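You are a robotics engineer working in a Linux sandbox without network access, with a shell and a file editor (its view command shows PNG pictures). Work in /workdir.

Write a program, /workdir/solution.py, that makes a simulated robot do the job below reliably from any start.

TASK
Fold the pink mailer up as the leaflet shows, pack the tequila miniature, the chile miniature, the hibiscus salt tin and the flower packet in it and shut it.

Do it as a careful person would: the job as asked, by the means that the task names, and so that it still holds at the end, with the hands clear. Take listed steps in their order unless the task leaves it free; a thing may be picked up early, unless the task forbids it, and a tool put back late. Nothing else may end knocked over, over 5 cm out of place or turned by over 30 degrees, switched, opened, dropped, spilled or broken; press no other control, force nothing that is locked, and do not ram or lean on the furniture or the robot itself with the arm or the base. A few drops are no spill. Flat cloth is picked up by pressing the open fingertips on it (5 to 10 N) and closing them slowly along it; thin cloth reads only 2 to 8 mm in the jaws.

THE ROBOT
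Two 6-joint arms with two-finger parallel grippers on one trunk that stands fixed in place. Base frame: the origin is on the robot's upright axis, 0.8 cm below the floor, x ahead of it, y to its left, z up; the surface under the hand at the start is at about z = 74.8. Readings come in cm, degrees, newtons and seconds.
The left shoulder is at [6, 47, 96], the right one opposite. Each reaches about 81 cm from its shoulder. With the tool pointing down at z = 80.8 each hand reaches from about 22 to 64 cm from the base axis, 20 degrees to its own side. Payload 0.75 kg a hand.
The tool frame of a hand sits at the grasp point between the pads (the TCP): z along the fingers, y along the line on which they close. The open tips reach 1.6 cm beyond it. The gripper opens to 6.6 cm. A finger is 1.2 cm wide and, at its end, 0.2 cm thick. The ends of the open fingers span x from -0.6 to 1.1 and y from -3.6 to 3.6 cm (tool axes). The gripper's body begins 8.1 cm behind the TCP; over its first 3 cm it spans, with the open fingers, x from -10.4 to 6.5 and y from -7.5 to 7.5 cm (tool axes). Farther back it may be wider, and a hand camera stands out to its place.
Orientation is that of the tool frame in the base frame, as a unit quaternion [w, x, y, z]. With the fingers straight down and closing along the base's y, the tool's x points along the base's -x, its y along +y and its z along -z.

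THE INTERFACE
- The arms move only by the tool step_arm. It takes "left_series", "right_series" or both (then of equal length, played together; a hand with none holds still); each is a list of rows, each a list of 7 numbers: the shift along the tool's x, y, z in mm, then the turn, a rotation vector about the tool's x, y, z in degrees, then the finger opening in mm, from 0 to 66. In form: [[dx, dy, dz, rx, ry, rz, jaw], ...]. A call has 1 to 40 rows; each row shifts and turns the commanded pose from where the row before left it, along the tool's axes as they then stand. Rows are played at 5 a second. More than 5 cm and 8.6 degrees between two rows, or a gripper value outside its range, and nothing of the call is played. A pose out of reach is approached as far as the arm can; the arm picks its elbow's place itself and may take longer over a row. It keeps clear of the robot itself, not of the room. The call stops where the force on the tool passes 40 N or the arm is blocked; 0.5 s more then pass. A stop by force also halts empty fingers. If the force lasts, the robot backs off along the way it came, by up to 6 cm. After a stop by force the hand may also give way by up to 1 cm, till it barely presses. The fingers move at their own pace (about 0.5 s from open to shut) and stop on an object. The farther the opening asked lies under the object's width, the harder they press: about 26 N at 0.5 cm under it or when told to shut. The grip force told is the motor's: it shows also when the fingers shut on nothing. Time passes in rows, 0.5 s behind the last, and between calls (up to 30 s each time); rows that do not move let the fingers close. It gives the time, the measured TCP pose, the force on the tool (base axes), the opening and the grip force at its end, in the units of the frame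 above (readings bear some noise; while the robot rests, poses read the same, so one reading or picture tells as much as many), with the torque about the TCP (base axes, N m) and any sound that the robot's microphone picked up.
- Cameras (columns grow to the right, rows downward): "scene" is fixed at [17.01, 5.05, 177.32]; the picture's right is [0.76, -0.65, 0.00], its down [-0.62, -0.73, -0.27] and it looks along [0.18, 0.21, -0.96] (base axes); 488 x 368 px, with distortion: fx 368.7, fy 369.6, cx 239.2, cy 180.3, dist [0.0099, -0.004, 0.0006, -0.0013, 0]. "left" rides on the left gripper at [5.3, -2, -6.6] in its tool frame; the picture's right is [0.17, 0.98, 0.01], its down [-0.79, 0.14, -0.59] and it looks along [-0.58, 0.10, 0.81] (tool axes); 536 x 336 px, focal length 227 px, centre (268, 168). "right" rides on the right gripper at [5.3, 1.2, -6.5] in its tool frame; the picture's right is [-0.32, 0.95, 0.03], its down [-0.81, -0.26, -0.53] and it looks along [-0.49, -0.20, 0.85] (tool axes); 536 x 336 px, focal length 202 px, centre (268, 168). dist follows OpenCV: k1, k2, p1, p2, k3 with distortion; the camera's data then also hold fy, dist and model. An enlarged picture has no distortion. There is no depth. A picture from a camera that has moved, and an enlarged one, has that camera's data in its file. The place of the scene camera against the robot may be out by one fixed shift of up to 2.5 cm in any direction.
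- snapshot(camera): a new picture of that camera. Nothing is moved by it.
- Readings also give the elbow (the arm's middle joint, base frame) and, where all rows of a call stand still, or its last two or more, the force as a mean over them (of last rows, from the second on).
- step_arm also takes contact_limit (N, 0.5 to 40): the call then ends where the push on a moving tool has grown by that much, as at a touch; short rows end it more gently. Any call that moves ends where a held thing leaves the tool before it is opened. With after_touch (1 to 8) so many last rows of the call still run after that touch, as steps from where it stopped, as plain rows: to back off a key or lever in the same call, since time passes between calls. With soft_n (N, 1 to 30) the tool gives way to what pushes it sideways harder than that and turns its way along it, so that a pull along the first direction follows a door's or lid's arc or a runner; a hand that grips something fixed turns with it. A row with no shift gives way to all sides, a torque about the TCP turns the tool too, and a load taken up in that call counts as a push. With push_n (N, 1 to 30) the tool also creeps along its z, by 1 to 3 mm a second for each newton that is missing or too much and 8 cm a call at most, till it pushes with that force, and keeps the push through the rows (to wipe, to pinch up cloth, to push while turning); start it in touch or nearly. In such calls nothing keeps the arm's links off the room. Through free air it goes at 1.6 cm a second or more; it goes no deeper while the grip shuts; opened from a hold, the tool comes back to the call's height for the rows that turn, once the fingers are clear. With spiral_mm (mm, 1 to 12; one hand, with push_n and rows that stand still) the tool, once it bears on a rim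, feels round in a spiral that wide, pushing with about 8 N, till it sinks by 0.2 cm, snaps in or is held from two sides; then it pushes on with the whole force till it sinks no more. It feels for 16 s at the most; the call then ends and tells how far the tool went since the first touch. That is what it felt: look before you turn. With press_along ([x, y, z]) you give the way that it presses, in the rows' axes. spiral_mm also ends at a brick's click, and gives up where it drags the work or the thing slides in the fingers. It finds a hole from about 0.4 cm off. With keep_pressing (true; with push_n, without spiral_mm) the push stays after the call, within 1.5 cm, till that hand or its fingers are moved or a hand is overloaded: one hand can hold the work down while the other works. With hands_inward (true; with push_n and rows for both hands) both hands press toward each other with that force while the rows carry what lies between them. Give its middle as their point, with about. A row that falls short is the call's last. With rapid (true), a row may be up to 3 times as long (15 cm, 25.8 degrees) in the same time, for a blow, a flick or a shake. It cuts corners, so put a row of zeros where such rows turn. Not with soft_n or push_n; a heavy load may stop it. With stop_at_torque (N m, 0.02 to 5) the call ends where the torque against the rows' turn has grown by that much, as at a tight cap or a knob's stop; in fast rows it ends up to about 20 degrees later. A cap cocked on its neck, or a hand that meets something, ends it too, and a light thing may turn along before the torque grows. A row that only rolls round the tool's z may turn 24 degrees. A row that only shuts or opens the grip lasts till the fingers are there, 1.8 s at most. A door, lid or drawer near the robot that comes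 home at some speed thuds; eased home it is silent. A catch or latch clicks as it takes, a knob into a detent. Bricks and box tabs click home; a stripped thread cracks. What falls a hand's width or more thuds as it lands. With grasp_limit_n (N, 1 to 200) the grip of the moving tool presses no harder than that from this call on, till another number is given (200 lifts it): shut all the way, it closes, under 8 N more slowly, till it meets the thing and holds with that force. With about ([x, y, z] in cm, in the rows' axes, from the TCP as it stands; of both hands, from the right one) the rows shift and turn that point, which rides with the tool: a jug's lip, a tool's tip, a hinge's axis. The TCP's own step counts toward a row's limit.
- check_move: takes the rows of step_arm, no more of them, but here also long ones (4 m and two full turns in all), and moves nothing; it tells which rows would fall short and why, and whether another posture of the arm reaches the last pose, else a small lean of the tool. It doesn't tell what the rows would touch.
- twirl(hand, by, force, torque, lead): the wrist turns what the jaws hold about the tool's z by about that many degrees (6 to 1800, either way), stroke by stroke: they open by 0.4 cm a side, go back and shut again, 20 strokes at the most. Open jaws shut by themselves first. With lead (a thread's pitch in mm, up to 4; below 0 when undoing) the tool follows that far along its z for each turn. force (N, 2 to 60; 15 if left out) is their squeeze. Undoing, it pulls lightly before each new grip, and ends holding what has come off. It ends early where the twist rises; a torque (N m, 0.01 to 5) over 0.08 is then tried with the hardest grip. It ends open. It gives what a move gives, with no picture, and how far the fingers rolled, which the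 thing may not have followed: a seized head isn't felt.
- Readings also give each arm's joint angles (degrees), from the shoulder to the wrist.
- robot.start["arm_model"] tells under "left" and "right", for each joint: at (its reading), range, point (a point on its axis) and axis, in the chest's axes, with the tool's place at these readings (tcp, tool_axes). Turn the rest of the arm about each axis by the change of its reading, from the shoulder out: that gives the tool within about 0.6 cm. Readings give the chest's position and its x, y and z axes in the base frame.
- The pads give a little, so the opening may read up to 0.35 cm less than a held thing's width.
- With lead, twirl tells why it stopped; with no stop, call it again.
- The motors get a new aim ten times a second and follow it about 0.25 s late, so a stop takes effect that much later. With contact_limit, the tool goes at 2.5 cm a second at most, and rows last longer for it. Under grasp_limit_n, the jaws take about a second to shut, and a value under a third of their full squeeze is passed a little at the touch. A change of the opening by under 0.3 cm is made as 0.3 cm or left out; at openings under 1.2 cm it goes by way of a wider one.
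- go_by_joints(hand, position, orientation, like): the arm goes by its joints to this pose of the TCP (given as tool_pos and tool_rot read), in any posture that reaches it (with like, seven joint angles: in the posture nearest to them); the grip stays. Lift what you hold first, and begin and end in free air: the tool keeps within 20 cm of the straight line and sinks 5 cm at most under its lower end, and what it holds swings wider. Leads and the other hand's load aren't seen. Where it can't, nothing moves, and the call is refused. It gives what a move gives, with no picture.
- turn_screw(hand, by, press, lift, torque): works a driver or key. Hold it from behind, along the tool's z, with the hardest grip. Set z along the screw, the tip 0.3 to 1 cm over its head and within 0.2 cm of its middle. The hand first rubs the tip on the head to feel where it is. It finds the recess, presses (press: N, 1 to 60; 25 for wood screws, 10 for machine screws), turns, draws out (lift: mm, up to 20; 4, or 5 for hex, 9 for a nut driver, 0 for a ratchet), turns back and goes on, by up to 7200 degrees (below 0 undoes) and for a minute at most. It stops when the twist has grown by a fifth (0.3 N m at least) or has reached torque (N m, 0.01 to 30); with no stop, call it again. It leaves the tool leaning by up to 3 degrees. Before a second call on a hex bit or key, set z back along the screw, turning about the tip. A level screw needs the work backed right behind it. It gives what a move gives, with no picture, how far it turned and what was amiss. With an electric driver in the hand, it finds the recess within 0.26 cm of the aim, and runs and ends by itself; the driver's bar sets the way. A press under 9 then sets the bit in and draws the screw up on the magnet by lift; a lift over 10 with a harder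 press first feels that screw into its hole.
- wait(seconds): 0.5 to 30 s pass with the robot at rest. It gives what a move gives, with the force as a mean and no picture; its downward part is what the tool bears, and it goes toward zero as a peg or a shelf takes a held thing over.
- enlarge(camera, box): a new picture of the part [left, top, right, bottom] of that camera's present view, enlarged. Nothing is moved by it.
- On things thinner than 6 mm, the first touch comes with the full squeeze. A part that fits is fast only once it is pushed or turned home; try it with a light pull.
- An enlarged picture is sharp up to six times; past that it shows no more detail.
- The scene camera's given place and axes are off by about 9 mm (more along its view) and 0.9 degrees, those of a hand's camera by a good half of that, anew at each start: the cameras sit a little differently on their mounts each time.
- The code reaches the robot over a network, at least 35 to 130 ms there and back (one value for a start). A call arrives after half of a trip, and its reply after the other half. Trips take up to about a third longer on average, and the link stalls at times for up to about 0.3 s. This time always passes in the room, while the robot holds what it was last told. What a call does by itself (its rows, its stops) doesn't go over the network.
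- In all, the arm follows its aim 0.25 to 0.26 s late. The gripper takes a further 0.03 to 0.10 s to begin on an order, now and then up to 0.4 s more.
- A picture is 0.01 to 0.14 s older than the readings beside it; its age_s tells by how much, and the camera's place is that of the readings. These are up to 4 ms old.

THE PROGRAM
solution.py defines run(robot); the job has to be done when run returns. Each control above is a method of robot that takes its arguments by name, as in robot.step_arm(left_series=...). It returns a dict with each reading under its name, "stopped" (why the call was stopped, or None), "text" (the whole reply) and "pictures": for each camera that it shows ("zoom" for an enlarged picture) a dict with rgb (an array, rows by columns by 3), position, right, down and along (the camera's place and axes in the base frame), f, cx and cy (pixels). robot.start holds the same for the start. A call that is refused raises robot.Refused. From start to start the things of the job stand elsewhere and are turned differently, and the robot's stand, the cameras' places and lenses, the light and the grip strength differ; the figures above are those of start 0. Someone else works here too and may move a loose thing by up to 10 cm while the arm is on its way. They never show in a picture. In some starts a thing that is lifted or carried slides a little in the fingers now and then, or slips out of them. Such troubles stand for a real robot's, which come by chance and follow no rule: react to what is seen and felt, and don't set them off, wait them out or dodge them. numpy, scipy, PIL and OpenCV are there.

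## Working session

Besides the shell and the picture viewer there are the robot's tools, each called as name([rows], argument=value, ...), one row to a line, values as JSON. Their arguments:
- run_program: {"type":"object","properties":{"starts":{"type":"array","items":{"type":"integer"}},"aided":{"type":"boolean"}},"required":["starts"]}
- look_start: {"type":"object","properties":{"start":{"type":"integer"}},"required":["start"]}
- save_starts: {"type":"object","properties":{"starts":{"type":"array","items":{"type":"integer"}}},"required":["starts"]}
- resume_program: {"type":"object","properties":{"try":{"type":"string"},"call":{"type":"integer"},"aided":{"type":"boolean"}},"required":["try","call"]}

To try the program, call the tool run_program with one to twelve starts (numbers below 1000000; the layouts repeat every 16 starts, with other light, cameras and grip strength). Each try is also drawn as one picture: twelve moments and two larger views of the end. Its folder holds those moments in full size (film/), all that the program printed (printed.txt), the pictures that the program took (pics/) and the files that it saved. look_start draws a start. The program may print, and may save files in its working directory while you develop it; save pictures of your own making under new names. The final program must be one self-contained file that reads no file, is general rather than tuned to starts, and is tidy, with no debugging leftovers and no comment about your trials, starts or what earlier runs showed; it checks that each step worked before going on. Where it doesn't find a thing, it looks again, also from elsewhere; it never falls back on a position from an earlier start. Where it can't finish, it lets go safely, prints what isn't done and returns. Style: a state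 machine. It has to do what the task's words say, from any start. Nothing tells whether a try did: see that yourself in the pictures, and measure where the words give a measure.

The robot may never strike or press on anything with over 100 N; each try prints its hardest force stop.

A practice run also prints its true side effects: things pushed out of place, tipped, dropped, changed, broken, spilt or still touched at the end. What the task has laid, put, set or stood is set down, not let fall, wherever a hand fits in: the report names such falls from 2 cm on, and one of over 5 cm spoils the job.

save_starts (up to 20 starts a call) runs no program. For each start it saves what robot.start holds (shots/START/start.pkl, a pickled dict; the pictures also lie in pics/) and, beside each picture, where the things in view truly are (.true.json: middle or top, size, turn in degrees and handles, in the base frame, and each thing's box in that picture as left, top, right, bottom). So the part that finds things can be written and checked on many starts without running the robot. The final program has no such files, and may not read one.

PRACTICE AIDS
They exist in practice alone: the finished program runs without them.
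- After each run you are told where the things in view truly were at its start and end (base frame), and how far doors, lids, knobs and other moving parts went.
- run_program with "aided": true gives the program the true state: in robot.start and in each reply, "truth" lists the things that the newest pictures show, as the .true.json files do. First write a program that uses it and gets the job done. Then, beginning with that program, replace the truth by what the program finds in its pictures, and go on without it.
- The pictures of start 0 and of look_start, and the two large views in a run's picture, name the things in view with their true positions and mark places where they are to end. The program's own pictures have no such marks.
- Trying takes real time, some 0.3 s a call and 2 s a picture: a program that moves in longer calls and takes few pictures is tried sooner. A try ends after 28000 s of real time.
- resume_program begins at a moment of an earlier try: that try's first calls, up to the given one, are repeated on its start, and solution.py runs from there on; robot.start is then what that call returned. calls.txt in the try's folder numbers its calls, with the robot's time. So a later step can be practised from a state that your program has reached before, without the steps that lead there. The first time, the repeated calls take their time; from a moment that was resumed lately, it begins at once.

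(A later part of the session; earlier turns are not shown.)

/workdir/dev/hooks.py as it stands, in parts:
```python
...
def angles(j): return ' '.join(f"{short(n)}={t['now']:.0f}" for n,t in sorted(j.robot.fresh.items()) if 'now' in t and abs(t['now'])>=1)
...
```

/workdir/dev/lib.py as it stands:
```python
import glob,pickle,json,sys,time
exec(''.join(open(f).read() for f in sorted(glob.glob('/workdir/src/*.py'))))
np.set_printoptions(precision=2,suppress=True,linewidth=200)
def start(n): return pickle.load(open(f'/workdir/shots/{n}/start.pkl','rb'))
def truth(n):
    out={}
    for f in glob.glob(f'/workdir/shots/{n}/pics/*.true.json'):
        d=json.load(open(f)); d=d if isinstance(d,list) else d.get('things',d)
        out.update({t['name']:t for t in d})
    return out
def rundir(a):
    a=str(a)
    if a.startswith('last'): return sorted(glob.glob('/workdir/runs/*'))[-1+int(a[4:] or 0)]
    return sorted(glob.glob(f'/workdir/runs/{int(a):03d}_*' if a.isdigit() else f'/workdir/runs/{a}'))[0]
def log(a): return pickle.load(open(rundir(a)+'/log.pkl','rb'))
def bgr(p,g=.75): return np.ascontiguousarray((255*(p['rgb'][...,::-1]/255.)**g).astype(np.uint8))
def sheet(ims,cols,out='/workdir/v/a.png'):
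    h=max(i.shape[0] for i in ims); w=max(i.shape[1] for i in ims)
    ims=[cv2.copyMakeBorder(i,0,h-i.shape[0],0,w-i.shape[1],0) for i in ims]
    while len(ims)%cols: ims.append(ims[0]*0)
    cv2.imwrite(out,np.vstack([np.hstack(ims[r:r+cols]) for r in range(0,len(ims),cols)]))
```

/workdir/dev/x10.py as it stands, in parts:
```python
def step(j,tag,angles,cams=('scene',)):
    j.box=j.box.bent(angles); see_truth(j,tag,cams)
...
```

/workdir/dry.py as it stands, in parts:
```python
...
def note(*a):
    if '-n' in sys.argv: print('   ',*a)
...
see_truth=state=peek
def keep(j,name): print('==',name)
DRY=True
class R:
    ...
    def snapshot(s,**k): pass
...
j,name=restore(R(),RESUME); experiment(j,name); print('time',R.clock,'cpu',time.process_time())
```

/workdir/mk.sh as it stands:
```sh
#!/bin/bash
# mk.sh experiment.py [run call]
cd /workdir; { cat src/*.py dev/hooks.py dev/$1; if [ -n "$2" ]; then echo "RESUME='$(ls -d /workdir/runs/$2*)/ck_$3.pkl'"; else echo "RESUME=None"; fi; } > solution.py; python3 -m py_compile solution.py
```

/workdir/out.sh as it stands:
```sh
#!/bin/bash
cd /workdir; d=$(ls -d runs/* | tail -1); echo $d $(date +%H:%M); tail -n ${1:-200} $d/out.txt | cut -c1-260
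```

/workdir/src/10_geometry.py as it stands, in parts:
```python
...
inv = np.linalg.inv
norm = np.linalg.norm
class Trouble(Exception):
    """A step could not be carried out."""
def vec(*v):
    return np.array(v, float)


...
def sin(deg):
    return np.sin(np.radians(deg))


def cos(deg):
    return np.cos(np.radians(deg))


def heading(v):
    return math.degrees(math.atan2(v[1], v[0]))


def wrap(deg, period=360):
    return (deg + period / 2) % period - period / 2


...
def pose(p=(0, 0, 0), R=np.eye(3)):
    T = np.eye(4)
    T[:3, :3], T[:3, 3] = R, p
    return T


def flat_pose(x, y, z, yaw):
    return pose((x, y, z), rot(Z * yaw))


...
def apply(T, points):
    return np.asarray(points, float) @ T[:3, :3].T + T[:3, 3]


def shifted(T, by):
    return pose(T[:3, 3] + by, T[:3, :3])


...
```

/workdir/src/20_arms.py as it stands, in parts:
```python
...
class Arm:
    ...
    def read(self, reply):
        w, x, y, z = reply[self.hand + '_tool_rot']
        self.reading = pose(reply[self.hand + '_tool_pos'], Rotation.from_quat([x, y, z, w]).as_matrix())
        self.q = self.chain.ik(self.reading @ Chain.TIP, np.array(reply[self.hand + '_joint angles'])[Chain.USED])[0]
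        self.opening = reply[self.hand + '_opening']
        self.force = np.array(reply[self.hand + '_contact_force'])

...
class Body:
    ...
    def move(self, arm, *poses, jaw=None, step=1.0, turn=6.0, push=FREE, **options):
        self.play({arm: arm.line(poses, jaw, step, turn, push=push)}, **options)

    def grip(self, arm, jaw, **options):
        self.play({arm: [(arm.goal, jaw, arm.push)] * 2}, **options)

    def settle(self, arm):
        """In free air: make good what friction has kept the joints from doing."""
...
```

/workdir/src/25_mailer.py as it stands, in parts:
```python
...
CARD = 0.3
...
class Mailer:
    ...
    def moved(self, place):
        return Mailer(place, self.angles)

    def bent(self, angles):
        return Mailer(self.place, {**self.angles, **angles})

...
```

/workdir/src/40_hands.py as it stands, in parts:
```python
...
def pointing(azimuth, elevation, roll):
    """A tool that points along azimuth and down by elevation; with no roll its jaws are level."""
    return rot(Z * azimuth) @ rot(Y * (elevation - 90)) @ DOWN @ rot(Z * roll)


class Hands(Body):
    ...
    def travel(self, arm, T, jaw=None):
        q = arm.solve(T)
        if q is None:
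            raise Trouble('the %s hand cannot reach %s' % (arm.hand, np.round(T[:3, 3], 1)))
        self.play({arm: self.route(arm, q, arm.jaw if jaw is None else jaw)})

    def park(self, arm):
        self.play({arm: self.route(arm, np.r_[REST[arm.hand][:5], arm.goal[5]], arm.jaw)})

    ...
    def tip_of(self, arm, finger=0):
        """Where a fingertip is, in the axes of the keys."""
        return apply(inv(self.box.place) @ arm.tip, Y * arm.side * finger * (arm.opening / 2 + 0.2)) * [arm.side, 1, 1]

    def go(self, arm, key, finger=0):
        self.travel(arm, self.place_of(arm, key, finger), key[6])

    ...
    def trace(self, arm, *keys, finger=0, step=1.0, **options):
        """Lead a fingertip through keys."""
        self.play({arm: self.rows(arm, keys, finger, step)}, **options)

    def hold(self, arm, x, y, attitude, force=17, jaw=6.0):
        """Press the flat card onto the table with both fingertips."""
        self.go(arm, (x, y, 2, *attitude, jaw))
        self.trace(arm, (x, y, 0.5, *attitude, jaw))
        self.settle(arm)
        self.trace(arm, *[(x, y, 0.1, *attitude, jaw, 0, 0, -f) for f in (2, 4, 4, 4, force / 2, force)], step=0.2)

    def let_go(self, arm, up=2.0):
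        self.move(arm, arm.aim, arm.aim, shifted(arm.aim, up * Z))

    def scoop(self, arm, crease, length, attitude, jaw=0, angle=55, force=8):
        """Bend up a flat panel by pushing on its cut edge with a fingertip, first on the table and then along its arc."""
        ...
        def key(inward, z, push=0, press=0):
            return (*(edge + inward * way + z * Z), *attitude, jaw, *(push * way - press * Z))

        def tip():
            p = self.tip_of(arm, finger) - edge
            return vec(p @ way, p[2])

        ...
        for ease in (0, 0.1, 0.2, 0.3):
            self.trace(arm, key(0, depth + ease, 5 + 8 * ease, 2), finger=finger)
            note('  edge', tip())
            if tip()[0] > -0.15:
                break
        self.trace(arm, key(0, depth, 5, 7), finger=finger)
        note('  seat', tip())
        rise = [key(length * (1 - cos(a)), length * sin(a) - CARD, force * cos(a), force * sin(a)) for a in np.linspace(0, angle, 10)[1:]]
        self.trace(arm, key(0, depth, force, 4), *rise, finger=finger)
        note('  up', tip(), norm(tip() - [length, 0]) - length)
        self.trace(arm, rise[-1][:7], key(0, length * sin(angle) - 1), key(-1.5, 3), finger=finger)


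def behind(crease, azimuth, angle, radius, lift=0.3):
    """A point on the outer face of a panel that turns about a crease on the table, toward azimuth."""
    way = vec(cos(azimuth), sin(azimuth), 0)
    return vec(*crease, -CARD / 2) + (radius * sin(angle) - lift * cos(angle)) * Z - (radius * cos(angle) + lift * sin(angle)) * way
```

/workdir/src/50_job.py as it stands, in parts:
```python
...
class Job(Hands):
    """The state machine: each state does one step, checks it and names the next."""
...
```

```bash
cd /workdir && python3 - <<'E'
import re
s=open('src/40_hands.py').read()
s=s.replace("""        self.trace(arm, key(0, depth, force, 4), *rise, finger=finger)
        note('  up', tip(), norm(tip() - [length, 0]) - length)
        self.trace(arm, rise[-1][:7], key(0, length * sin(angle) - 1), key(-1.5, 3), finger=finger)""","""        self.trace(arm, key(0, depth, force, 4), *rise, finger=finger, step=0.7)
        note('  up', tip(), norm(tip() - [length, 0]) - length)
        self.trace(arm, rise[-1][:7], key(0, length * sin(angle) - 1), key(-1.5, 3), finger=finger)""")
open('src/40_hands.py','w').write(s)
s=open('dev/x10.py').read()
a=s.index("    j.scoop"); b=s.index("    assert")
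s=s[:a]+"""    for el,jaw,F in ((80,0,11),(85,3,11),(88,0,12),(75,0,12),(85,3,13)):
        j.scoop(L,(x,11.98),17.22,(270,el,90),jaw,32,F); step(j,'scooped',{'lid':4})
        if j.box.angles['lid']>1.5: break
    j.trace(L,(x,30.8,2,265,44,90,0),(x,30,.1,265,44,90,0),(x,27.5,.1,265,44,90,0),(x,26,2.5,260,35,90,0),(x,24.5,4.5,255,30,90,0)); step(j,'under',{'back wall':10,'lid':10},('scene','right'))
"""+s[b:]
open('dev/x10.py','w').write(s)
E
./mk.sh x10.py 031 119; ./dry.py -q
```

```text
experiment:839 trace l n=9 [  8  28 129  93  56 -63] mailer:fing -1.0@2
experiment:840 trace l n=9 [ 19  32 126 101  55 -65] mailer:motor -3.6@8
experiment:842 trace l n=7 [ 27  34 116  89  49 -53] mailer:rail -1.7@4
experiment:843 trace l n=5 [ 36  31 110  68  37 -26] mailer:fing -0.1@4
let_go:664 move r n=3 [ 40  55  67  46  44 -85] mailer:brkt -0.1@0
experiment:844 move r n=12 [ 28  56  61  43  55 -90] mailer:brkt 0.6@0
experiment:845 trace l n=10 [48 39 94 18 39 30] mailer:fing -1.1@8
== front
time 55.00000000000001 cpu 0.80597056
```

resume_program(try="031_start9", call=119, aided=true)

```text
start 9: the program ran to its end; ended at 235 s after 44 calls; force stops 0; side effects: none; picture: runs/037_start9/film.png
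truly, at the start (base frame, cm): pink mailer middle [31.8, 16.8, 74.4], turned -39.0 degrees; tequila miniature middle [22.1, 50.1, 75.2], turned 34.0 degrees; pink mailer inside top [32.1, 17.1, 74.5], turned -39.0 degrees; chile miniature middle [27.6, -9.7, 75.2], turned -47.0 degrees; hibiscus salt tin middle [40.2, 48.9, 75.1], turned 177.0 degrees; flower packet middle [42.7, -13.9, 75.2], turned -4.0 degrees; pink mailer front wall middle [26.2, 9.8, 74.4], turned to 0.0 degrees (shut 90.0, open 0.0); pink mailer right front ear middle [35.7, 2.3, 74.4], turned to -0.0 degrees (shut 90.0, open 0.0); pink mailer right outer wall middle [41.9, 8.7, 74.4], turned to -0.0 degrees (shut 90.0, open 0.0); pink mailer right wall top middle [44.5, 6.6, 74.4], turned to 0.0 degrees (shut 90.0, open 0.0); pink mailer left front ear middle [16.8, 17.5, 74.4], turned to -0.0 degrees (shut 90.0, open 0.0); pink mailer right inner wall middle [47.1, 4.5, 74.4], turned to 0.0 degrees (shut 90.0, open 0.0); pink mailer left lid wing middle [34.5, 37.5, 74.4], turned to 0.0 degrees (shut 90.0, open 0.0); pink mailer left back ear middle [27.9, 31.2, 74.4], turned to 0.0 degrees (shut 90.0, open 0.0); pink mailer left outer wall middle [21.8, 24.8, 74.4], turned to -0.0 degrees (shut 90.0, open 0.0); pink mailer back wall middle [37.4, 23.7, 74.4], turned to -0.0 degrees (shut 90.0, open 0.0)
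truly, at the end (base frame, cm): pink mailer middle [34.2, -9.3, 74.4], turned -1.0 degrees; tequila miniature middle [22.1, 50.1, 75.2], turned 34.0 degrees; pink mailer inside top [34.2, -8.9, 74.5], turned -1.0 degrees; chile miniature middle [26.7, -23.1, 75.2], turned -91.0 degrees; hibiscus salt tin middle [40.2, 48.9, 75.1], turned 177.0 degrees; flower packet middle [42.8, -24.7, 75.2], turned -1.0 degrees; pink mailer tuck flap middle [34.4, 3.2, 93.1], turned to 1.0 degrees (shut 90.0, open 0.0); pink mailer left lid wing middle [23.4, 1.6, 85.0], turned to 0.0 degrees (shut 90.0, open 0.0); pink mailer left front ear middle [22.0, -17.9, 74.4], turned to 0.0 degrees (shut 90.0, open 0.0); pink mailer lid middle [34.4, 1.5, 84.9], turned to 23.9 degrees (shut 90.0, open 0.0); pink mailer front wall middle [34.1, -18.2, 74.4], turned to 0.8 degrees (shut 90.0, open 0.0); pink mailer left outer wall middle [21.3, -9.1, 74.4], turned to 0.0 degrees (shut 90.0, open 0.0); pink mailer left wall top middle [17.9, -9.1, 74.4], turned to 0.0 degrees (shut 90.0, open 0.0); pink mailer left inner wall middle [14.6, -9.0, 74.4], turned to 0.0 degrees (shut 90.0, open 0.0); pink mailer left back ear middle [22.2, -1.5, 76.7], turned to 0.0 degrees (shut 90.0, open 0.0); pink mailer back wall middle [34.3, -1.6, 76.8], turned to 53.7 degrees (shut 90.0, open 0.0)
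truly, parts that move: pink mailer front wall turns from 90 (shut) to 0 (open) degrees: 0 at the start, 0 to 2.3 on the way, 0.8 at the end; pink mailer right front ear turns from 90 (shut) to 0 (open) degrees: -0 at the start, -0 to -0 on the way, 0 at the end; pink mailer right outer wall turns from 90 (shut) to 0 (open) degrees: -0 at the start, -0 to -0 on the way, 0 at the end; pink mailer right wall top turns from 90 (shut) to 0 (open) degrees: 0 at the start, 0 to 0 on the way, 0 at the end; pink mailer left front ear turns from 90 (shut) to 0 (open) degrees: -0 at the start, -0 to -0 on the way, 0 at the end; pink mailer right inner wall turns from 90 (shut) to 0 (open) degrees: 0 at the start, 0 to 0 on the way, 0 at the end; pink mailer left lid wing turns from 90 (shut) to 0 (open) degrees: 0 at the start, 0 to 0 on the way, 0 at the end; pink mailer left back ear turns from 90 (shut) to 0 (open) degrees: 0 at the start, 0 to 0 on the way, 0 at the end
```

```bash
cd /workdir && ./out.sh 60; ./sheet.py last -18: 6 300
```

```text
runs/037_start9 02:49
[125 180s] see: l [-7.8 35.3 30.5] e[-0.3 -0.2 -0.1] r [10.9 -4.   0.4] e[-0.1  0.3  0.3] |  | [35.3, 7.2, 74.4] -10.0 0
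  land [-0.36 -0.19]
  edge [ 0.08 -0.21]
  seat [ 0.08 -0.21]
  up [2.78 8.58] -0.42
[135 198s] scooped: l [ 3.1 30.4  3.3] e[ 0.1 -0.3  0.3] r [10.9 -4.4  0.4] e[0.  0.2 0.3] | LID=6 | [35.2, 7.0, 74.4] -9.0 0
[138 202s] under: l [ 3.4 24.8  4.7] e[0.4 0.3 0.2] r [11.1 -4.6  0.4] e[ 0.3 -0.1  0.3] | LID=20 TF=3 | [35.4, 6.6, 74.4] -9.0 0
[141 205s] mid: l [ 1.3 18.4  7. ] e[ 0.3  0.4 -0. ] r [10.9 -4.3  0.4] e[ 0.3 -0.1  0.3] | BW=17 FW=2 LID=28 TF=3 | [35.4, 6.6, 74.5] -9.0 2
[144 207s] deep: l [ 0.6 12.   6. ] e[ 0.6  1.  -0. ] r [10.9 -4.3  0.4] e[ 0.3 -0.1  0.3] | BW=29 FW=2 LID=46 TF=1 | [35.2, 6.5, 74.6] -8.0 2
[147 209s] 90: l [0.5 6.1 6. ] e[ 0.5 -0.1  1.3] r [10.9 -4.3  0.4] e[ 0.3 -0.1  0.3] | BW=89 FW=1 LID=24 | [35.1, 6.3, 74.4] -6.0 0
[150 211s] 120: l [-0.2  4.2  3.7] e[-0.2  0.5 -0.4] r [11.  -4.3  0.4] e[ 0.3 -0.1  0.3] | BW=115 FW=1 LID=23 | [35.0, 6.1, 74.4] -6.0 0
[155 220s] free: l [-0.5  3.9  3.8] e[-0.6 -0.  -0.4] r [ -7.4 -30.   33.6] e[ 0.1 -0.2  0.3] | BW=71 LID=23 TF=1 | [34.6, 2.5, 74.4] 0.0 0
[158 223s] 180: l [-0.3  2.1 -0.2] e[-0.3  1.  -0.4] r [-10.  -25.6  33.6] e[ 0.  -0.3  0.3] | BW=96 LID=33 | [34.3, -2.4, 74.4] 1.0 0
[161 230s] rest: l [ 0.1 12.2  4.7] e[ 0.1  0.2 -0.3] r [-10.  -20.5  33.6] e[ 0.  -0.3  0.3] | BW=54 LID=24 TF=1 | [34.2, -9.3, 74.4] -1.0 0
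[163 235s] parked: l [-1.6 52.8 30.3] e[-0.3 -0.2 -0.2] r [ -9.4 -13.9  33.6] e[ 0.  -0.3  0.3] | BW=54 LID=24 TF=1 | [34.2, -9.3, 74.4] -1.0 0
=== front at call 163, 235s, cpu 1
/workdir/runs/037_start9 19
```

View /workdir/v/a.png

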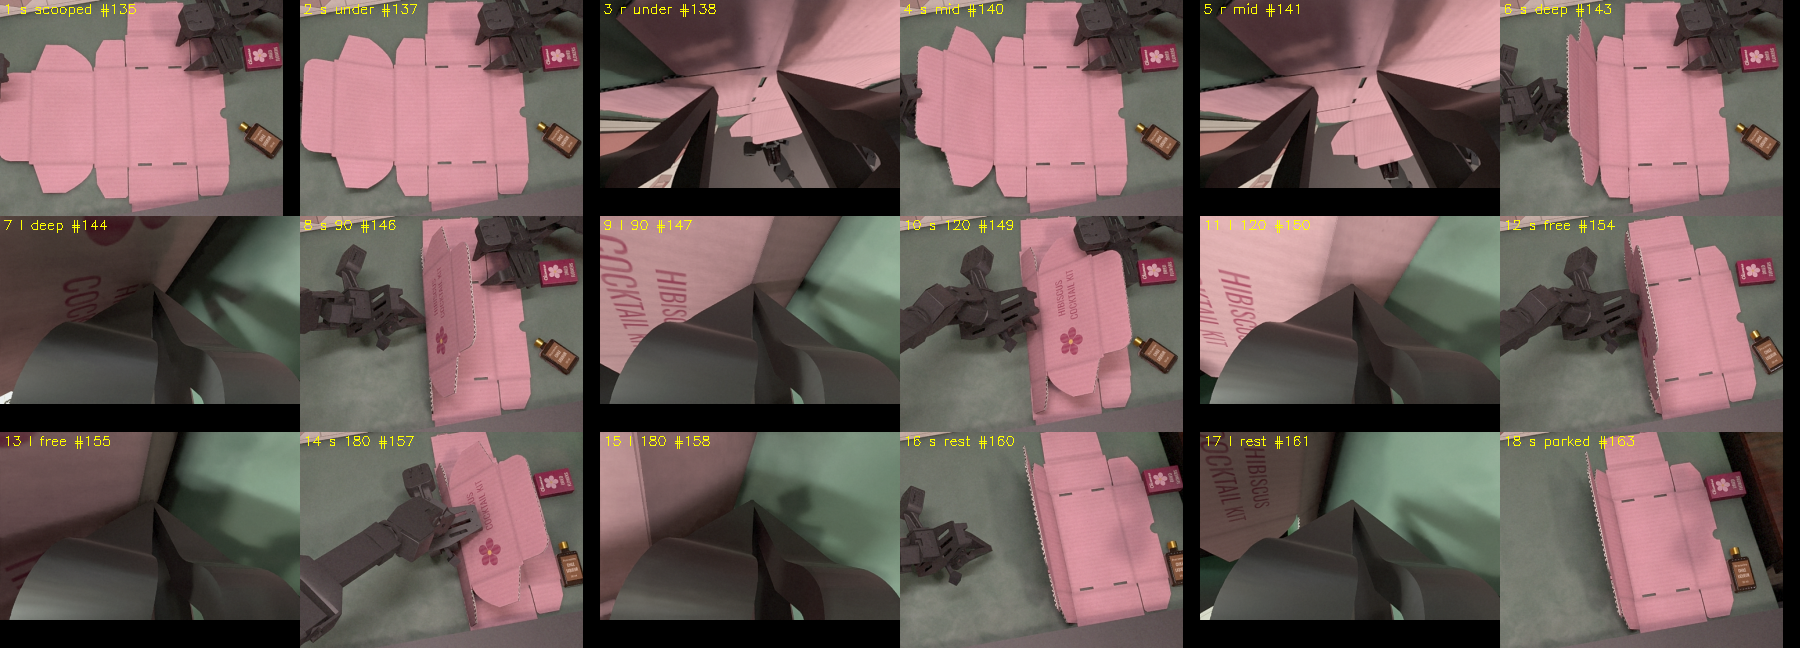

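```bash
cd /workdir && cat > dev/x10.py <<'E'
def step(j,tag,angles,cams=('scene',)):
    j.box=j.box.bent(angles); see_truth(j,tag,cams)
def experiment(j,name):
    L,R=j.arms
    j.let_go(R); j.hold(R,11.5,-3,(105,52,0),jaw=5); see_truth(j)
    x=-3
    for el,jaw,F in ((80,0,11),(85,3,11),(88,0,12),(75,0,12),(85,3,13)):
        j.scoop(L,(x,11.98),17.22,(270,el,90),jaw,29,F); step(j,'scooped',{'lid':4})
        if j.box.angles['lid']>1.5: break
    def K(a,r=None):
        r=r or np.interp(a,(0,60,180),(20.3,20.8,21))
        return (np.interp(a,(0,130),(x,0)),5.9+r*cos(a),.1+r*sin(a),265,np.interp(a,(0,40,90,180),(44,25,25,55)),90,0)
    def arc(a,b,cams=('scene',)):
        j.trace(L,*[K(t) for t in np.linspace(a,b,int(abs(b-a)/4)+2)],step=1.5); step(j,f'{b}',{'back wall':b-12,'lid':16},cams)
    j.trace(L,(x,30.8,2,265,44,90,0),K(0,24.2),K(0,22),K(3,20.3)); step(j,'under',{'back wall':5,'lid':8},('scene','right'))
    assert j.box.angles['lid']>7
    arc(3,30,('scene','right')); arc(30,60); arc(60,100); arc(100,135,('scene','right'))
    j.let_go(R,1); j.move(R,shifted(R.aim,j.box.place[:3,:3]@vec(6,-12,2))); j.park(R); step(j,'free',{})
    arc(135,160); arc(160,179,('scene','right')); arc(179,130); arc(130,80)
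    j.park(L); step(j,'parked',{'back wall':88,'lid':8},('scene','right')); keep(j,'front')
E
./mk.sh x10.py 031 119; ./dry.py -q
```

```text
arc:841 trace l n=8 [ -2  29 113  66  71 -50] mailer:fing 0.9@0
arc:841 trace l n=12 [ 31  16 111  79  54 -27] mailer:rail -1.2@9
arc:841 trace l n=10 [48 28 96 66 38 -6] mailer:brkt -1.7@9
arc:841 trace l n=8 [54 41 83 52 34 10] mailer:cam -1.4@7
arc:841 trace l n=6 [56 51 75 42 32 19] mailer:fing -1.3@5
experiment:847 park l n=14 [  8 -15 105   0  88 -34] mailer:tip 0.3@0
== front
time 58.8 cpu 0.79132683
```

resume_program(try="031_start9", call=119, aided=true)

```text
start 9: the program ran to its end; ended at 228 s after 39 calls; force stops 0; side effects: kit box is still touched; kit box flap is still touched; kit box right side is still touched; picture: runs/038_start9/film.png
truly, at the start (base frame, cm): pink mailer middle [31.8, 16.8, 74.4], turned -39.0 degrees; tequila miniature middle [22.1, 50.1, 75.2], turned 34.0 degrees; pink mailer inside top [32.1, 17.1, 74.5], turned -39.0 degrees; chile miniature middle [27.6, -9.7, 75.2], turned -47.0 degrees; hibiscus salt tin middle [40.2, 48.9, 75.1], turned 177.0 degrees; flower packet middle [42.7, -13.9, 75.2], turned -4.0 degrees; pink mailer front wall middle [26.2, 9.8, 74.4], turned to 0.0 degrees (shut 90.0, open 0.0); pink mailer right front ear middle [35.7, 2.3, 74.4], turned to -0.0 degrees (shut 90.0, open 0.0); pink mailer right outer wall middle [41.9, 8.7, 74.4], turned to -0.0 degrees (shut 90.0, open 0.0); pink mailer right wall top middle [44.5, 6.6, 74.4], turned to 0.0 degrees (shut 90.0, open 0.0); pink mailer left front ear middle [16.8, 17.5, 74.4], turned to -0.0 degrees (shut 90.0, open 0.0); pink mailer right inner wall middle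 [47.1, 4.5, 74.4], turned to 0.0 degrees (shut 90.0, open 0.0); pink mailer left lid wing middle [34.5, 37.5, 74.4], turned to 0.0 degrees (shut 90.0, open 0.0); pink mailer left back ear middle [27.9, 31.2, 74.4], turned to 0.0 degrees (shut 90.0, open 0.0); pink mailer left outer wall middle [21.8, 24.8, 74.4], turned to -0.0 degrees (shut 90.0, open 0.0); pink mailer back wall middle [37.4, 23.7, 74.4], turned to -0.0 degrees (shut 90.0, open 0.0)
truly, at the end (base frame, cm): pink mailer middle [35.8, 4.3, 74.4], turned -3.0 degrees; tequila miniature middle [22.1, 50.1, 75.2], turned 34.0 degrees; pink mailer inside top [35.8, 4.7, 74.5], turned -3.0 degrees; chile miniature middle [27.8, -10.3, 75.2], turned -54.0 degrees; hibiscus salt tin middle [40.2, 48.9, 75.1], turned 177.0 degrees; flower packet middle [42.7, -13.9, 75.2], turned -4.0 degrees; pink mailer right outer wall middle [48.7, 3.8, 74.4], turned to -0.0 degrees (shut 90.0, open 0.0); pink mailer tuck flap middle [37.0, 30.4, 75.4], turned to -0.8 degrees (shut 90.0, open 0.0); pink mailer right front ear middle [47.5, -5.0, 74.4], turned to 1.2 degrees (shut 90.0, open 0.0); pink mailer right wall top middle [52.1, 3.6, 74.4], turned to 0.3 degrees (shut 90.0, open 0.0); pink mailer right inner wall middle [55.4, 3.5, 74.4], turned to -0.0 degrees (shut 90.0, open 0.0); pink mailer right back ear middle [48.3, 12.6, 74.4], turned to 0.6 degrees (shut 90.0, open 0.0); pink mailer lid middle [36.6, 22.0, 74.8], turned to 4.4 degrees (shut 90.0, open 0.0); pink mailer front wall middle [35.4, -4.6, 74.4], turned to 0.2 degrees (shut 90.0, open 0.0); pink mailer right lid wing middle [47.6, 21.6, 74.8], turned to 0.3 degrees (shut 90.0, open 0.0); pink mailer back wall middle [36.2, 13.3, 74.4],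 turned to -0.0 degrees (shut 90.0, open 0.0)
truly, parts that move: pink mailer front wall turns from 90 (shut) to 0 (open) degrees: 0 at the start, 0 to 0.2 on the way, 0.2 at the end; pink mailer right front ear turns from 90 (shut) to 0 (open) degrees: -0 at the start, -0 to 1.3 on the way, 1.2 at the end; pink mailer right outer wall turns from 90 (shut) to 0 (open) degrees: -0 at the start, -0 to -0 on the way, -0 at the end; pink mailer right wall top turns from 90 (shut) to 0 (open) degrees: 0 at the start, 0 to 0.3 on the way, 0.3 at the end; pink mailer left front ear turns from 90 (shut) to 0 (open) degrees: -0 at the start, -0 to -0 on the way, 0 at the end; pink mailer right inner wall turns from 90 (shut) to 0 (open) degrees: 0 at the start, 0 to 0 on the way, -0 at the end; pink mailer left lid wing turns from 90 (shut) to 0 (open) degrees: 0 at the start, 0 to 0 on the way, 0 at the end; pink mailer left back ear turns from 90 (shut) to 0 (open) degrees: 0 at the start, 0 to 0 on the way, 0 at the end
```

```bash
cd /workdir && ./out.sh 60; ./sheet.py last -15: 5 320
```

```text
runs/038_start9 02:53
[125 180s] see: l [-7.8 35.3 30.5] e[-0.3 -0.2 -0.1] r [11.7 -2.9  0.3] e[0.2 0.1 0.2] |  | [35.2, 7.2, 74.4] -9.0 0
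  land [-0.43 -0.21]
  edge [ 0.09 -0.21]
  seat [ 0.09 -0.2 ]
  up [2.36 7.52] -0.57
[135 197s] scooped: l [ 3.2 30.4  3.3] e[ 0.2 -0.3  0.3] r [11.9 -3.4  0.3] e[ 0.5 -0.1  0.2] |  | [35.3, 6.3, 74.4] -7.0 0
  land [-0.43 -0.18]
  edge [ 0.01 -0.25]
  seat [ 0.01 -0.25]
  up [2.16 7.36] -0.46
[145 210s] scooped: l [ 3.1 28.7  3.6] e[ 0.1 -0.3  0.4] r [11.8 -3.2  0.3] e[ 0.7 -0.3  0.2] | LID=1 RFE=1 | [35.3, 5.7, 74.4] -5.0 0
  land [-0.49 -0.25]
  edge [-0.15 -0.24]
  seat [-0.15 -0.24]
  up [2.62 7.57] -0.78
[155 224s] scooped: l [ 3.1 30.5  3.4] e[ 0.1 -0.2  0.4] r [11.9 -3.2  0.3] e[ 1.  -0.5  0.2] | LID=3 RFE=1 | [35.5, 4.8, 74.4] -3.0 0
[158 228s] under: l [ 3.6 28.7  0.7] e[ 0.7  2.5 -0.5] r [12.  -3.1  0.3] e[ 1.4 -0.9  0.2] | LID=4 RFE=1 | [35.8, 4.3, 74.4] -3.0 0
Traceback (most recent call last):
  File "solution.py", line 797, in run
    robot.job=j; experiment(j,name)
                 ~~~~~~~~~~^^^^^^^^
  File "solution.py", line 843, in experiment
    assert j.box.angles['lid']>7
           ^^^^^^^^^^^^^^^^^^^^^
AssertionError

/workdir/runs/038_start9 6
```

View /workdir/v/a.png

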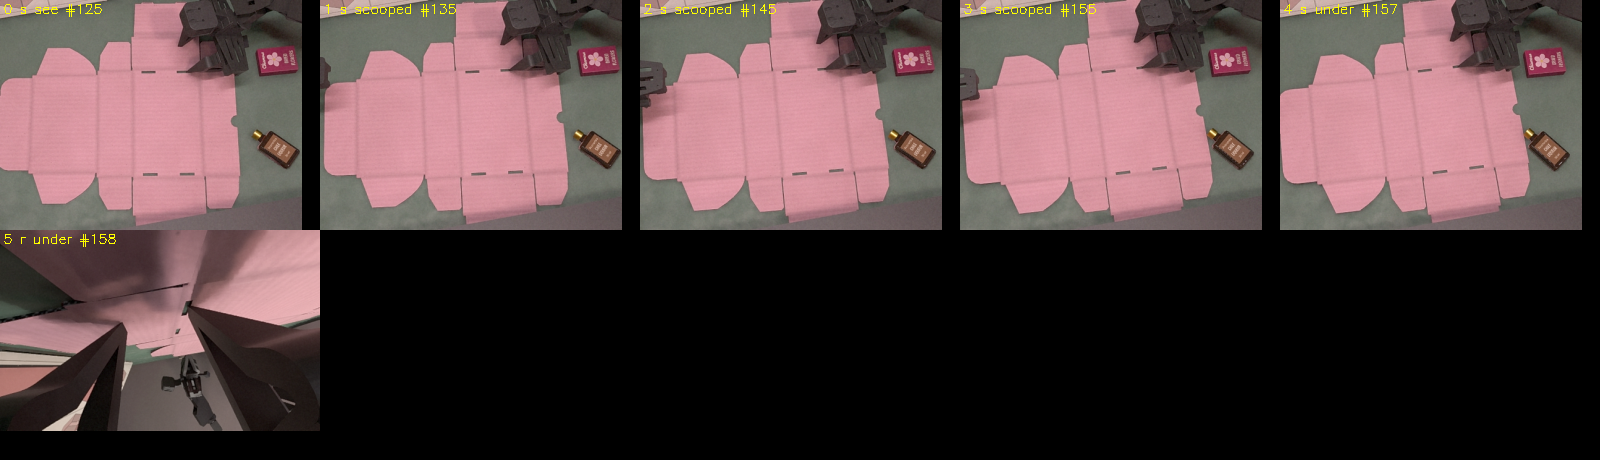

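```bash
cd /workdir && python3 - <<'E'
s=open('dev/x10.py').read()
s=s.replace("    j.let_go(R); j.hold(R,11.5,-3,(105,52,0),jaw=5); see_truth(j)\n    x=-3\n","    see_truth(j); x=-1\n")
s=s.replace("jaw,29,F","jaw,35,F").replace(">1.5: break\n",">4: break\n    j.let_go(R); j.hold(R,11.5,-3,(105,52,0),jaw=5); see_truth(j)\n")
s=s.replace("(0,60,180),(20.3,20.8,21)","(0,8,20,180),(22,21.7,21,21)").replace("(0,40,90,180),(44,25,25,55)","(0,10,90,180),(42,25,25,55)")
s=s.replace("K(0,22),K(3,20.3))","K(0,22),K(4),K(8))").replace("arc(3,30","arc(8,30")
open('dev/x10.py','w').write(s)
E
./mk.sh x10.py 031 119; ./dry.py -q | grep -v mailer
```

```text
== front
time 108.60000000000002 cpu 1.05867151
```

resume_program(try="031_start9", call=119, aided=true)

```text
start 9: the program ran to its end; ended at 250 s after 56 calls; force stops 0; side effects: none; picture: runs/039_start9/film.png
truly, at the start (base frame, cm): pink mailer middle [31.8, 16.8, 74.4], turned -39.0 degrees; tequila miniature middle [22.1, 50.1, 75.2], turned 34.0 degrees; pink mailer inside top [32.1, 17.1, 74.5], turned -39.0 degrees; chile miniature middle [27.6, -9.7, 75.2], turned -47.0 degrees; hibiscus salt tin middle [40.2, 48.9, 75.1], turned 177.0 degrees; flower packet middle [42.7, -13.9, 75.2], turned -4.0 degrees; pink mailer front wall middle [26.2, 9.8, 74.4], turned to 0.0 degrees (shut 90.0, open 0.0); pink mailer right front ear middle [35.7, 2.3, 74.4], turned to -0.0 degrees (shut 90.0, open 0.0); pink mailer right outer wall middle [41.9, 8.7, 74.4], turned to -0.0 degrees (shut 90.0, open 0.0); pink mailer right wall top middle [44.5, 6.6, 74.4], turned to 0.0 degrees (shut 90.0, open 0.0); pink mailer left front ear middle [16.8, 17.5, 74.4], turned to -0.0 degrees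 (shut 90.0, open 0.0); pink mailer right inner wall middle [47.1, 4.5, 74.4], turned to 0.0 degrees (shut 90.0, open 0.0); pink mailer left lid wing middle [34.5, 37.5, 74.4], turned to 0.0 degrees (shut 90.0, open 0.0); pink mailer left back ear middle [27.9, 31.2, 74.4], turned to 0.0 degrees (shut 90.0, open 0.0); pink mailer left outer wall middle [21.8, 24.8, 74.4], turned to -0.0 degrees (shut 90.0, open 0.0); pink mailer back wall middle [37.4, 23.7, 74.4], turned to -0.0 degrees (shut 90.0, open 0.0)
truly, at the end (base frame, cm): pink mailer middle [35.0, 6.8, 74.4], turned -7.0 degrees; tequila miniature middle [22.1, 50.1, 75.2], turned 34.0 degrees; pink mailer inside top [35.0, 7.2, 74.5], turned -7.0 degrees; chile miniature middle [27.6, -9.7, 75.2], turned -47.0 degrees; hibiscus salt tin middle [39.8, 46.1, 75.1], turned 178.0 degrees; flower packet middle [42.7, -13.9, 75.2], turned -4.0 degrees; pink mailer tuck flap middle [35.5, 11.0, 94.2], turned to 1.5 degrees (shut 90.0, open 0.0); pink mailer left lid wing middle [24.9, 14.1, 86.1], turned to -0.0 degrees (shut 90.0, open 0.0); pink mailer lid middle [35.7, 12.7, 86.0], turned to 22.2 degrees (shut 90.0, open 0.0); pink mailer right lid wing middle [46.6, 11.2, 86.1], turned to -0.0 degrees (shut 90.0, open 0.0); pink mailer back wall middle [35.8, 13.3, 77.4], turned to 79.3 degrees (shut 90.0, open 0.0); pink mailer left back ear middle [23.8, 14.9, 77.2], turned to -1.3 degrees (shut 90.0, open 0.0); pink mailer left front ear middle [21.8, -0.3, 74.4], turned to 0.0 degrees (shut 90.0, open 0.0); pink mailer front wall middle [33.8, -2.0, 74.4], turned to 1.2 degrees (shut 90.0, open 0.0)
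truly, parts that move: pink mailer front wall turns from 90 (shut) to 0 (open) degrees: 0 at the start, 0 to 5.7 on the way, 1.2 at the end; pink mailer right front ear turns from 90 (shut) to 0 (open) degrees: -0 at the start, -0 to 2.6 on the way, 1.2 at the end; pink mailer right outer wall turns from 90 (shut) to 0 (open) degrees: -0 at the start, -0 to 1.8 on the way, 0.6 at the end; pink mailer right wall top turns from 90 (shut) to 0 (open) degrees: 0 at the start, 0 to 0.4 on the way, 0.4 at the end; pink mailer left front ear turns from 90 (shut) to 0 (open) degrees: -0 at the start, -0 to -0 on the way, 0 at the end; pink mailer right inner wall turns from 90 (shut) to 0 (open) degrees: 0 at the start, 0 to 0 on the way, 0 at the end; pink mailer left lid wing turns from 90 (shut) to 0 (open) degrees: 0 at the start, 0 to 0 on the way, -0 at the end; pink mailer left back ear turns from 90 (shut) to 0 (open) degrees: 0 at the start, -1.3 to 0 on the way, -1.3 at the end
```

```bash
cd /workdir && ./out.sh 60; ./sheet.py last -15: 5 320
```

```text
runs/039_start9 02:56
[120 173s] see: l [-7.7 35.3 30.5] e[-0.3 -0.2 -0. ] r [-0.1  3.1  0.5] e[-0.   0.1  0.4] |  | [35.1, 7.0, 74.4] -10.0 0
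  land [-0.4  -0.11]
  edge [ 0.09 -0.11]
  seat [ 0.07 -0.22]
  up [5.46 9.25] -2.26
[130 191s] scooped: l [ 1.1 30.4  3.5] e[ 0.1 -0.3  0.5] r [-0.   2.9  0.4] e[-0.  -0.   0.3] |  | [35.1, 6.8, 74.4] -10.0 0
  land [-0.29 -0.07]
  land [-0.31 -0.24]
  edge [-0.03 -0.25]
  seat [-0.02 -0.25]
  up [3.12 9.67] -0.12
[141 205s] scooped: l [ 1.1 28.7  3.6] e[ 0.1 -0.3  0.4] r [-0.1  3.2  0.4] e[-0.  -0.   0.3] | LID=8 | [35.1, 6.8, 74.4] -10.0 0
[146 212s] see: l [ 1.1 28.7  3.5] e[ 0.1 -0.3  0.4] r [11.6 -2.9  0.4] e[0.1 0.1 0.3] | LID=8 | [35.3, 7.0, 74.4] -10.0 0
[149 216s] under: l [ 1.6 27.7  3.8] e[0.7 0.3 0.7] r [11.5 -3.1  0.3] e[0.2 0.1 0.2] | BW=2 LID=15 | [35.3, 6.9, 74.4] -9.0 0
[152 218s] 30: l [ 1.1 24.1 10.6] e[ 0.3  0.1 -0. ] r [11.5 -3.1  0.3] e[0.2 0.1 0.2] | LID=27 TF=3 | [35.2, 6.8, 74.4] -9.0 0
[154 221s] 60: l [ 0.7 16.5 18.4] e[0.1 0.1 0.1] r [11.5 -3.1  0.3] e[0.2 0.1 0.2] | LID=31 TF=3 | [35.2, 6.8, 74.4] -9.0 0
[156 224s] 100: l [ 0.2  2.6 20.7] e[-0.1  0.4 -0.1] r [11.5 -3.1  0.3] e[0.2 0.1 0.2] | LID=31 TF=3 | [35.2, 6.8, 74.4] -9.0 0
[159 226s] 135: l [ 0.1 -8.6 14.9] e[ 0.1  0.4 -0.1] r [11.5 -3.1  0.3] e[0.2 0.1 0.2] | LID=30 TF=3 | [35.2, 6.8, 74.4] -9.0 0
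[163 235s] free: l [ 0.1 -8.7 14.9] e[ 0.1  0.3 -0. ] r [ -5.9 -31.1  33.7] e[ 0.1 -0.3  0.4] | BW=114 LID=27 TF=3 | [35.1, 6.7, 74.4] -8.0 0
[165 237s] 160: l [  0.1 -13.5   7.1] e[ 0.1  0.4 -0.2] r [ -6.  -31.   33.7] e[ 0.1 -0.4  0.4] | BW=136 FW=4 LID=31 TF=3 | [35.1, 6.6, 74.8] -8.0 4
[168 239s] 179: l [  0.5 -15.5   1.9] e[ 0.5 -0.4  1.5] r [ -6.1 -30.9  33.7] e[ 0.1 -0.4  0.4] | BW=138 FW=6 LOW=-1 LID=47 RFE=3 ROW=2 TF=2 | [35.0, 6.5, 75.7] -8.0 8
[170 243s] 130: l [ 0.1 -7.5 15.7] e[ 0.1  0.1 -0.5] r [ -6.2 -30.8  33.7] e[ 0.1 -0.4  0.4] | BW=111 FW=1 LBE=-1 LID=28 RBE=-1 RFE=1 TF=2 | [35.0, 6.9, 74.4] -7.0 0
[172 246s] 80: l [ 0.6  9.6 20.8] e[ 0.2  0.  -0. ] r [ -6.4 -31.1  33.7] e[ 0.1 -0.4  0.4] | BW=79 LBE=-1 LID=22 RBE=-1 TF=2 | [35.0, 6.8, 74.4] -7.0 0
[175 250s] parked: l [-6.4 36.1 30.3] e[-0.3 -0.2 -0.2] r [ -6.4 -31.   33.7] e[ 0.1 -0.4  0.4] | BW=79 FW=1 LBE=-1 LID=22 TF=2 | [35.0, 6.8, 74.4] -7.0 0
=== front at call 175, 250s, cpu 1
/workdir/runs/039_start9 20
```

View /workdir/v/a.png

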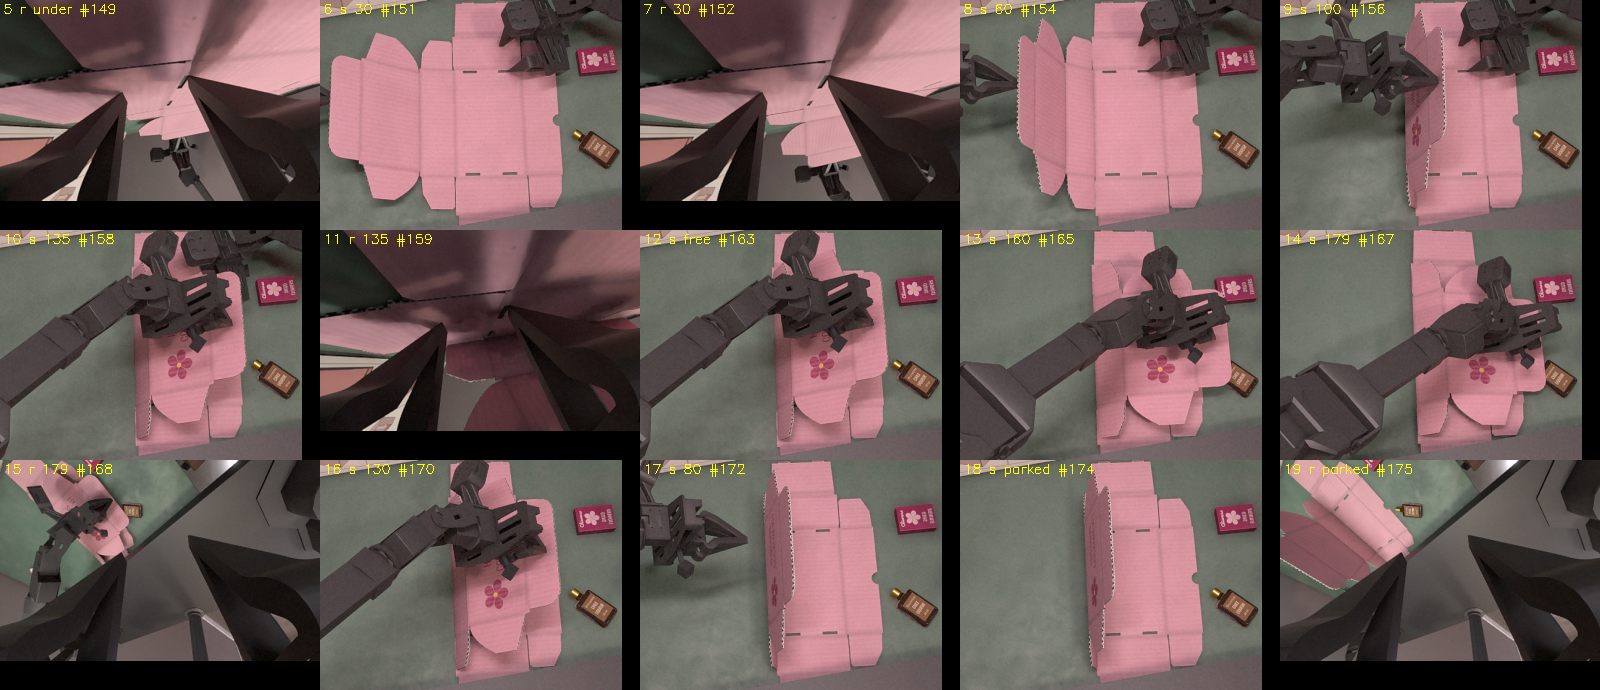

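```bash
cd /workdir && python3 - <<'E'
exec(open('dev/lib.py').read())
T=truth(9)
for n in ('chile miniature','tequila miniature','hibiscus salt tin','flower packet'): print(T.get(n))
print([ (k,v) for k,v in T.items() if 'goal' in k or 'inside' in k][:2])
E
python3 - <<'E'
s=open('/workdir/src/40_hands.py').read()
a=s.index("def behind(")
s=s[:a]+'''def behind(crease, azimuth, length, radius, angle, face=0, lift=0.3):
    """Where a fingertip is that pushes a panel, creased on the table, toward azimuth.

    Up to the slope of the finger's face the panel's edge rests on that face; from there on the tip touches."""
    way, steep = vec(cos(azimuth), sin(azimuth), 0), max(angle, face)

    def out(a):
        return sin(a) * Z - cos(a) * way

    return vec(*crease, -CARD / 2) + length * out(angle) - (length - radius) * out(steep) + lift * out(steep - 90)
'''
open('/workdir/src/40_hands.py','w').write(s)
E
cat > dev/x13.py <<'E'
def look(j,angles={},tag='see',cams=('scene',)):
    j.box=j.box.bent(angles); see_truth(j,tag,cams)
Job.look=look
def span(a,b,step=6): return np.linspace(a,b,math.ceil(abs(b-a)/step)+1)
def shift_item(j,arm,name,to):
    if DRY: return
    j.robot.snapshot(camera='scene'); t=j.robot.truth[name]; p=apply(j.bridge,(*t['centre'][:2],0)); yaw=t['yaw']+heading(j.bridge[:3,0])
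    if t['size'][0]<t['size'][1]: yaw+=90
    def G(x,y,z,yaw): return pose((x,y,j.table+z),pointing(yaw,90,0))
    yaw=wrap(yaw-30,180)+30; yaw2=yaw+wrap(to[2]-yaw,180)
    j.travel(arm,G(*p[:2],3.5,yaw),6.6); j.move(arm,G(*p[:2],.35,yaw)); j.grip(arm,0,grasp_limit_n=7); note(name,arm.opening)
    j.move(arm,G(*p[:2],1.3,yaw),G(*to[:2],1.3,yaw2),G(*to[:2],.35,yaw2)); j.grip(arm,6.6,grasp_limit_n=200); j.move(arm,G(*to[:2],4,yaw2))
def slot_grip(j,a,y,roll):
    K=lambda x,z,F=0,jaw=0:(x,y,z,0,90,roll,jaw,0,0,-F)
    j.go(a,K(9.2,2))
    for x in (9.2,9.05,9.35,9.15,9.25,8.9,9.5):
        j.trace(a,K(x,.9),K(x,.4),step=.4); j.settle(a); j.trace(a,K(x,.2),K(x,-.1,2),K(x,-.1,4),step=.3); p=j.tip_of(a); note('tap',p)
        if p[2]<-.08: j.grip(a,.5); return
    raise Trouble('no slot')
def carry(j,a,to):
    B=j.box.place; turn=wrap(to[2]-heading(B[:3,0])); G=inv(B)@shifted(a.tip,.25*Z)
    j.move(a,*[flat_pose(*(B[:2,3]+(vec(*to[:2])-B[:2,3])*t),B[2,3],heading(B[:3,0])+turn*t)@G for t in np.linspace(0,1,9)],step=1.2,turn=4)
    j.box=j.box.moved(flat_pose(*to[:2],B[2,3],to[2])); j.look(tag='carried')
def s_clear(j):
    L,R=j.arms; j.look()
    shift_item(j,R,'chile miniature',(26,-18.5,0)); shift_item(j,R,'flower packet',(48,-18,0)); j.park(R)
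    slot_grip(j,L,3.1,-90); carry(j,L,(35,7,-12)); j.hold(R,7,-4,(80,55,0),jaw=4); j.grip(L,0); j.let_go(L); j.let_go(R); j.park(L); j.park(R); j.look()
    return 'front'
def s_front(j):
    L,R=j.arms
    j.hold(L,-6,7,(280,55,0)); j.look()
    for el,jaw,F in ((85,3,10),(85,3,11),(80,0,11),(88,3,12),(85,3,13)):
        j.scoop(R,(5,-5.9),6.18,(90,el,90),jaw,70,F); j.look({'front wall':30},'scooped')
        if j.box.angles['front wall']>20: break
    def K(a,F=0,press=0): return (*behind((11.7,-5.9),90,6.18,3.6,a,71,.7-.35*(a>140)),90,52,0,6,0,F*sin(a),F*cos(a)-press)
    a=j.box.angles['front wall']; k=vec(*K(max(a,32)))
    j.go(R,k+[0,-1.5,1,0,0,0,0,0,0,0]); j.trace(R,k+[0,-1.5,0,0,0,0,0,0,0,0],*[K(t,min(5,(t-a)/6)) for t in span(max(a,32),100,10)]); j.look({'front wall':100},'100')
    j.trace(R,*[K(t,6) for t in span(100,170,10)],K(175,0,12),K(175,0,20)); j.look({'front wall':175},'flat',('scene','left'))
    j.let_go(L); j.look()
    return 'lid'
def s_lid(j):
    L,R=j.arms; x=-5
    for el,jaw,F in ((85,3,11),(85,3,11),(80,0,11),(88,3,12),(85,3,13)):
        j.scoop(L,(x,11.98),17.22,(270,el,90),jaw,35,F); j.look({'lid':8},'scooped')
        if j.box.angles['lid']>4: break
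    def K(a,r=None):
        r=r or np.interp(a,(0,8,20),(22.2,21.8,21))
        return (np.interp(a,(0,100),(-2,0)),5.9+r*cos(a),.1+r*sin(a),265,np.interp(a,(0,12,90,180),(50,25,25,55)),90,0)
    j.trace(L,(x,30.8,3,265,55,90,0),K(0,24.2),K(0))
    j.trace(L,*[K(t) for t in span(0,120,4)],*[K(t) for t in span(120,45,8)],step=2); j.look({'back wall':50,'lid':14},'arc1')
    def K(a,F=0,r=8.6): return (0,5.9+r*cos(a),r*sin(a),265,np.interp(a,(50,90,160),(22,25,55)),90,0,0,-F*sin(a),F*cos(a))
    j.go(L,K(42)); j.trace(L,*[K(t,min(2.5,(t-42)/20)) for t in span(42,124)]); j.look({'back wall':118,'lid':20},'124')
    j.let_go(R,.3)
    def KR(a): return (*behind((11.7,-5.9),90,6.18,3.6,a,71,.7),90,52,0,6)
    j.trace(R,*[KR(t) for t in span(165,80,12)],(13,-13,4,90,52,0,6)); j.look({'front wall':100},'left'); j.park(R)
    j.trace(L,*[K(t,3) for t in span(124,156)],step=.6); j.look({'back wall':160,'lid':-12},'156',('scene','right'))
    j.trace(L,*[K(t) for t in span(156,75)]); j.look({'back wall':92,'lid':4}); j.park(L); j.look(tag='parked',cams=('scene','right'))
    return 'turn'
def experiment(j,name):
    name=globals().get('FIRST') or name
    while 's_'+name in globals():
        name=globals()['s_'+name](j); keep(j,name)
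FIRST='clear'
E
./mk.sh x13.py 023 41; ./dry.py -q
```

```text
{'name': 'chile miniature', 'centre': [27.6, -9.7, 75.2], 'size': [3.9, 8.1, 1.9], 'yaw': -47.0, 'tilt': 0, 'foot_top_z': [74.2, 76.1]}
{'name': 'tequila miniature', 'centre': [22.1, 50.1, 75.2], 'size': [3.9, 8.1, 1.9], 'yaw': 34.0, 'tilt': 0, 'foot_top_z': [74.2, 76.1]}
{'name': 'hibiscus salt tin', 'centre': [40.2, 48.9, 75.1], 'size': [4.7, 4.7, 1.7], 'yaw': 177.0, 'tilt': 0, 'foot_top_z': [74.2, 75.9], 'box': [324, 81, 358, 115]}
{'name': 'flower packet', 'centre': [42.7, -13.9, 75.2], 'size': [4.6, 6.6, 1.9], 'yaw': -4.0, 'tilt': 0, 'foot_top_z': [74.2, 76.1]}
[('pink mailer inside', {'name': 'pink mailer inside', 'top': [32.1, 17.1, 74.5], 'size': [15.2, 9.1], 'yaw': -39.0})]
== front
s_front:870 travel r n=21 [ 37  40  98  65  26 -97] mailer:tip 1.0@20
s_front:871 trace r n=10 [ 44  53  72  44  29 -68] mailer:fing -0.9@8
== lid
s_lid:885 trace l n=15 [ 35  30 112  81  43 -38] mailer:motor -3.2@11
let_go:664 move r n=3 [ 44  53  72  44  30 -67] mailer:brkt 0.9@0
s_lid:888 trace r n=15 [ 35  37  97  58  29 -91] mailer:rail 0.6@2
s_lid:889 trace l n=13 [ 44  34 103  60  34 -12] mailer:fing -0.1@12
== turn
time 123.19999999999997 cpu 1.36584093
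```

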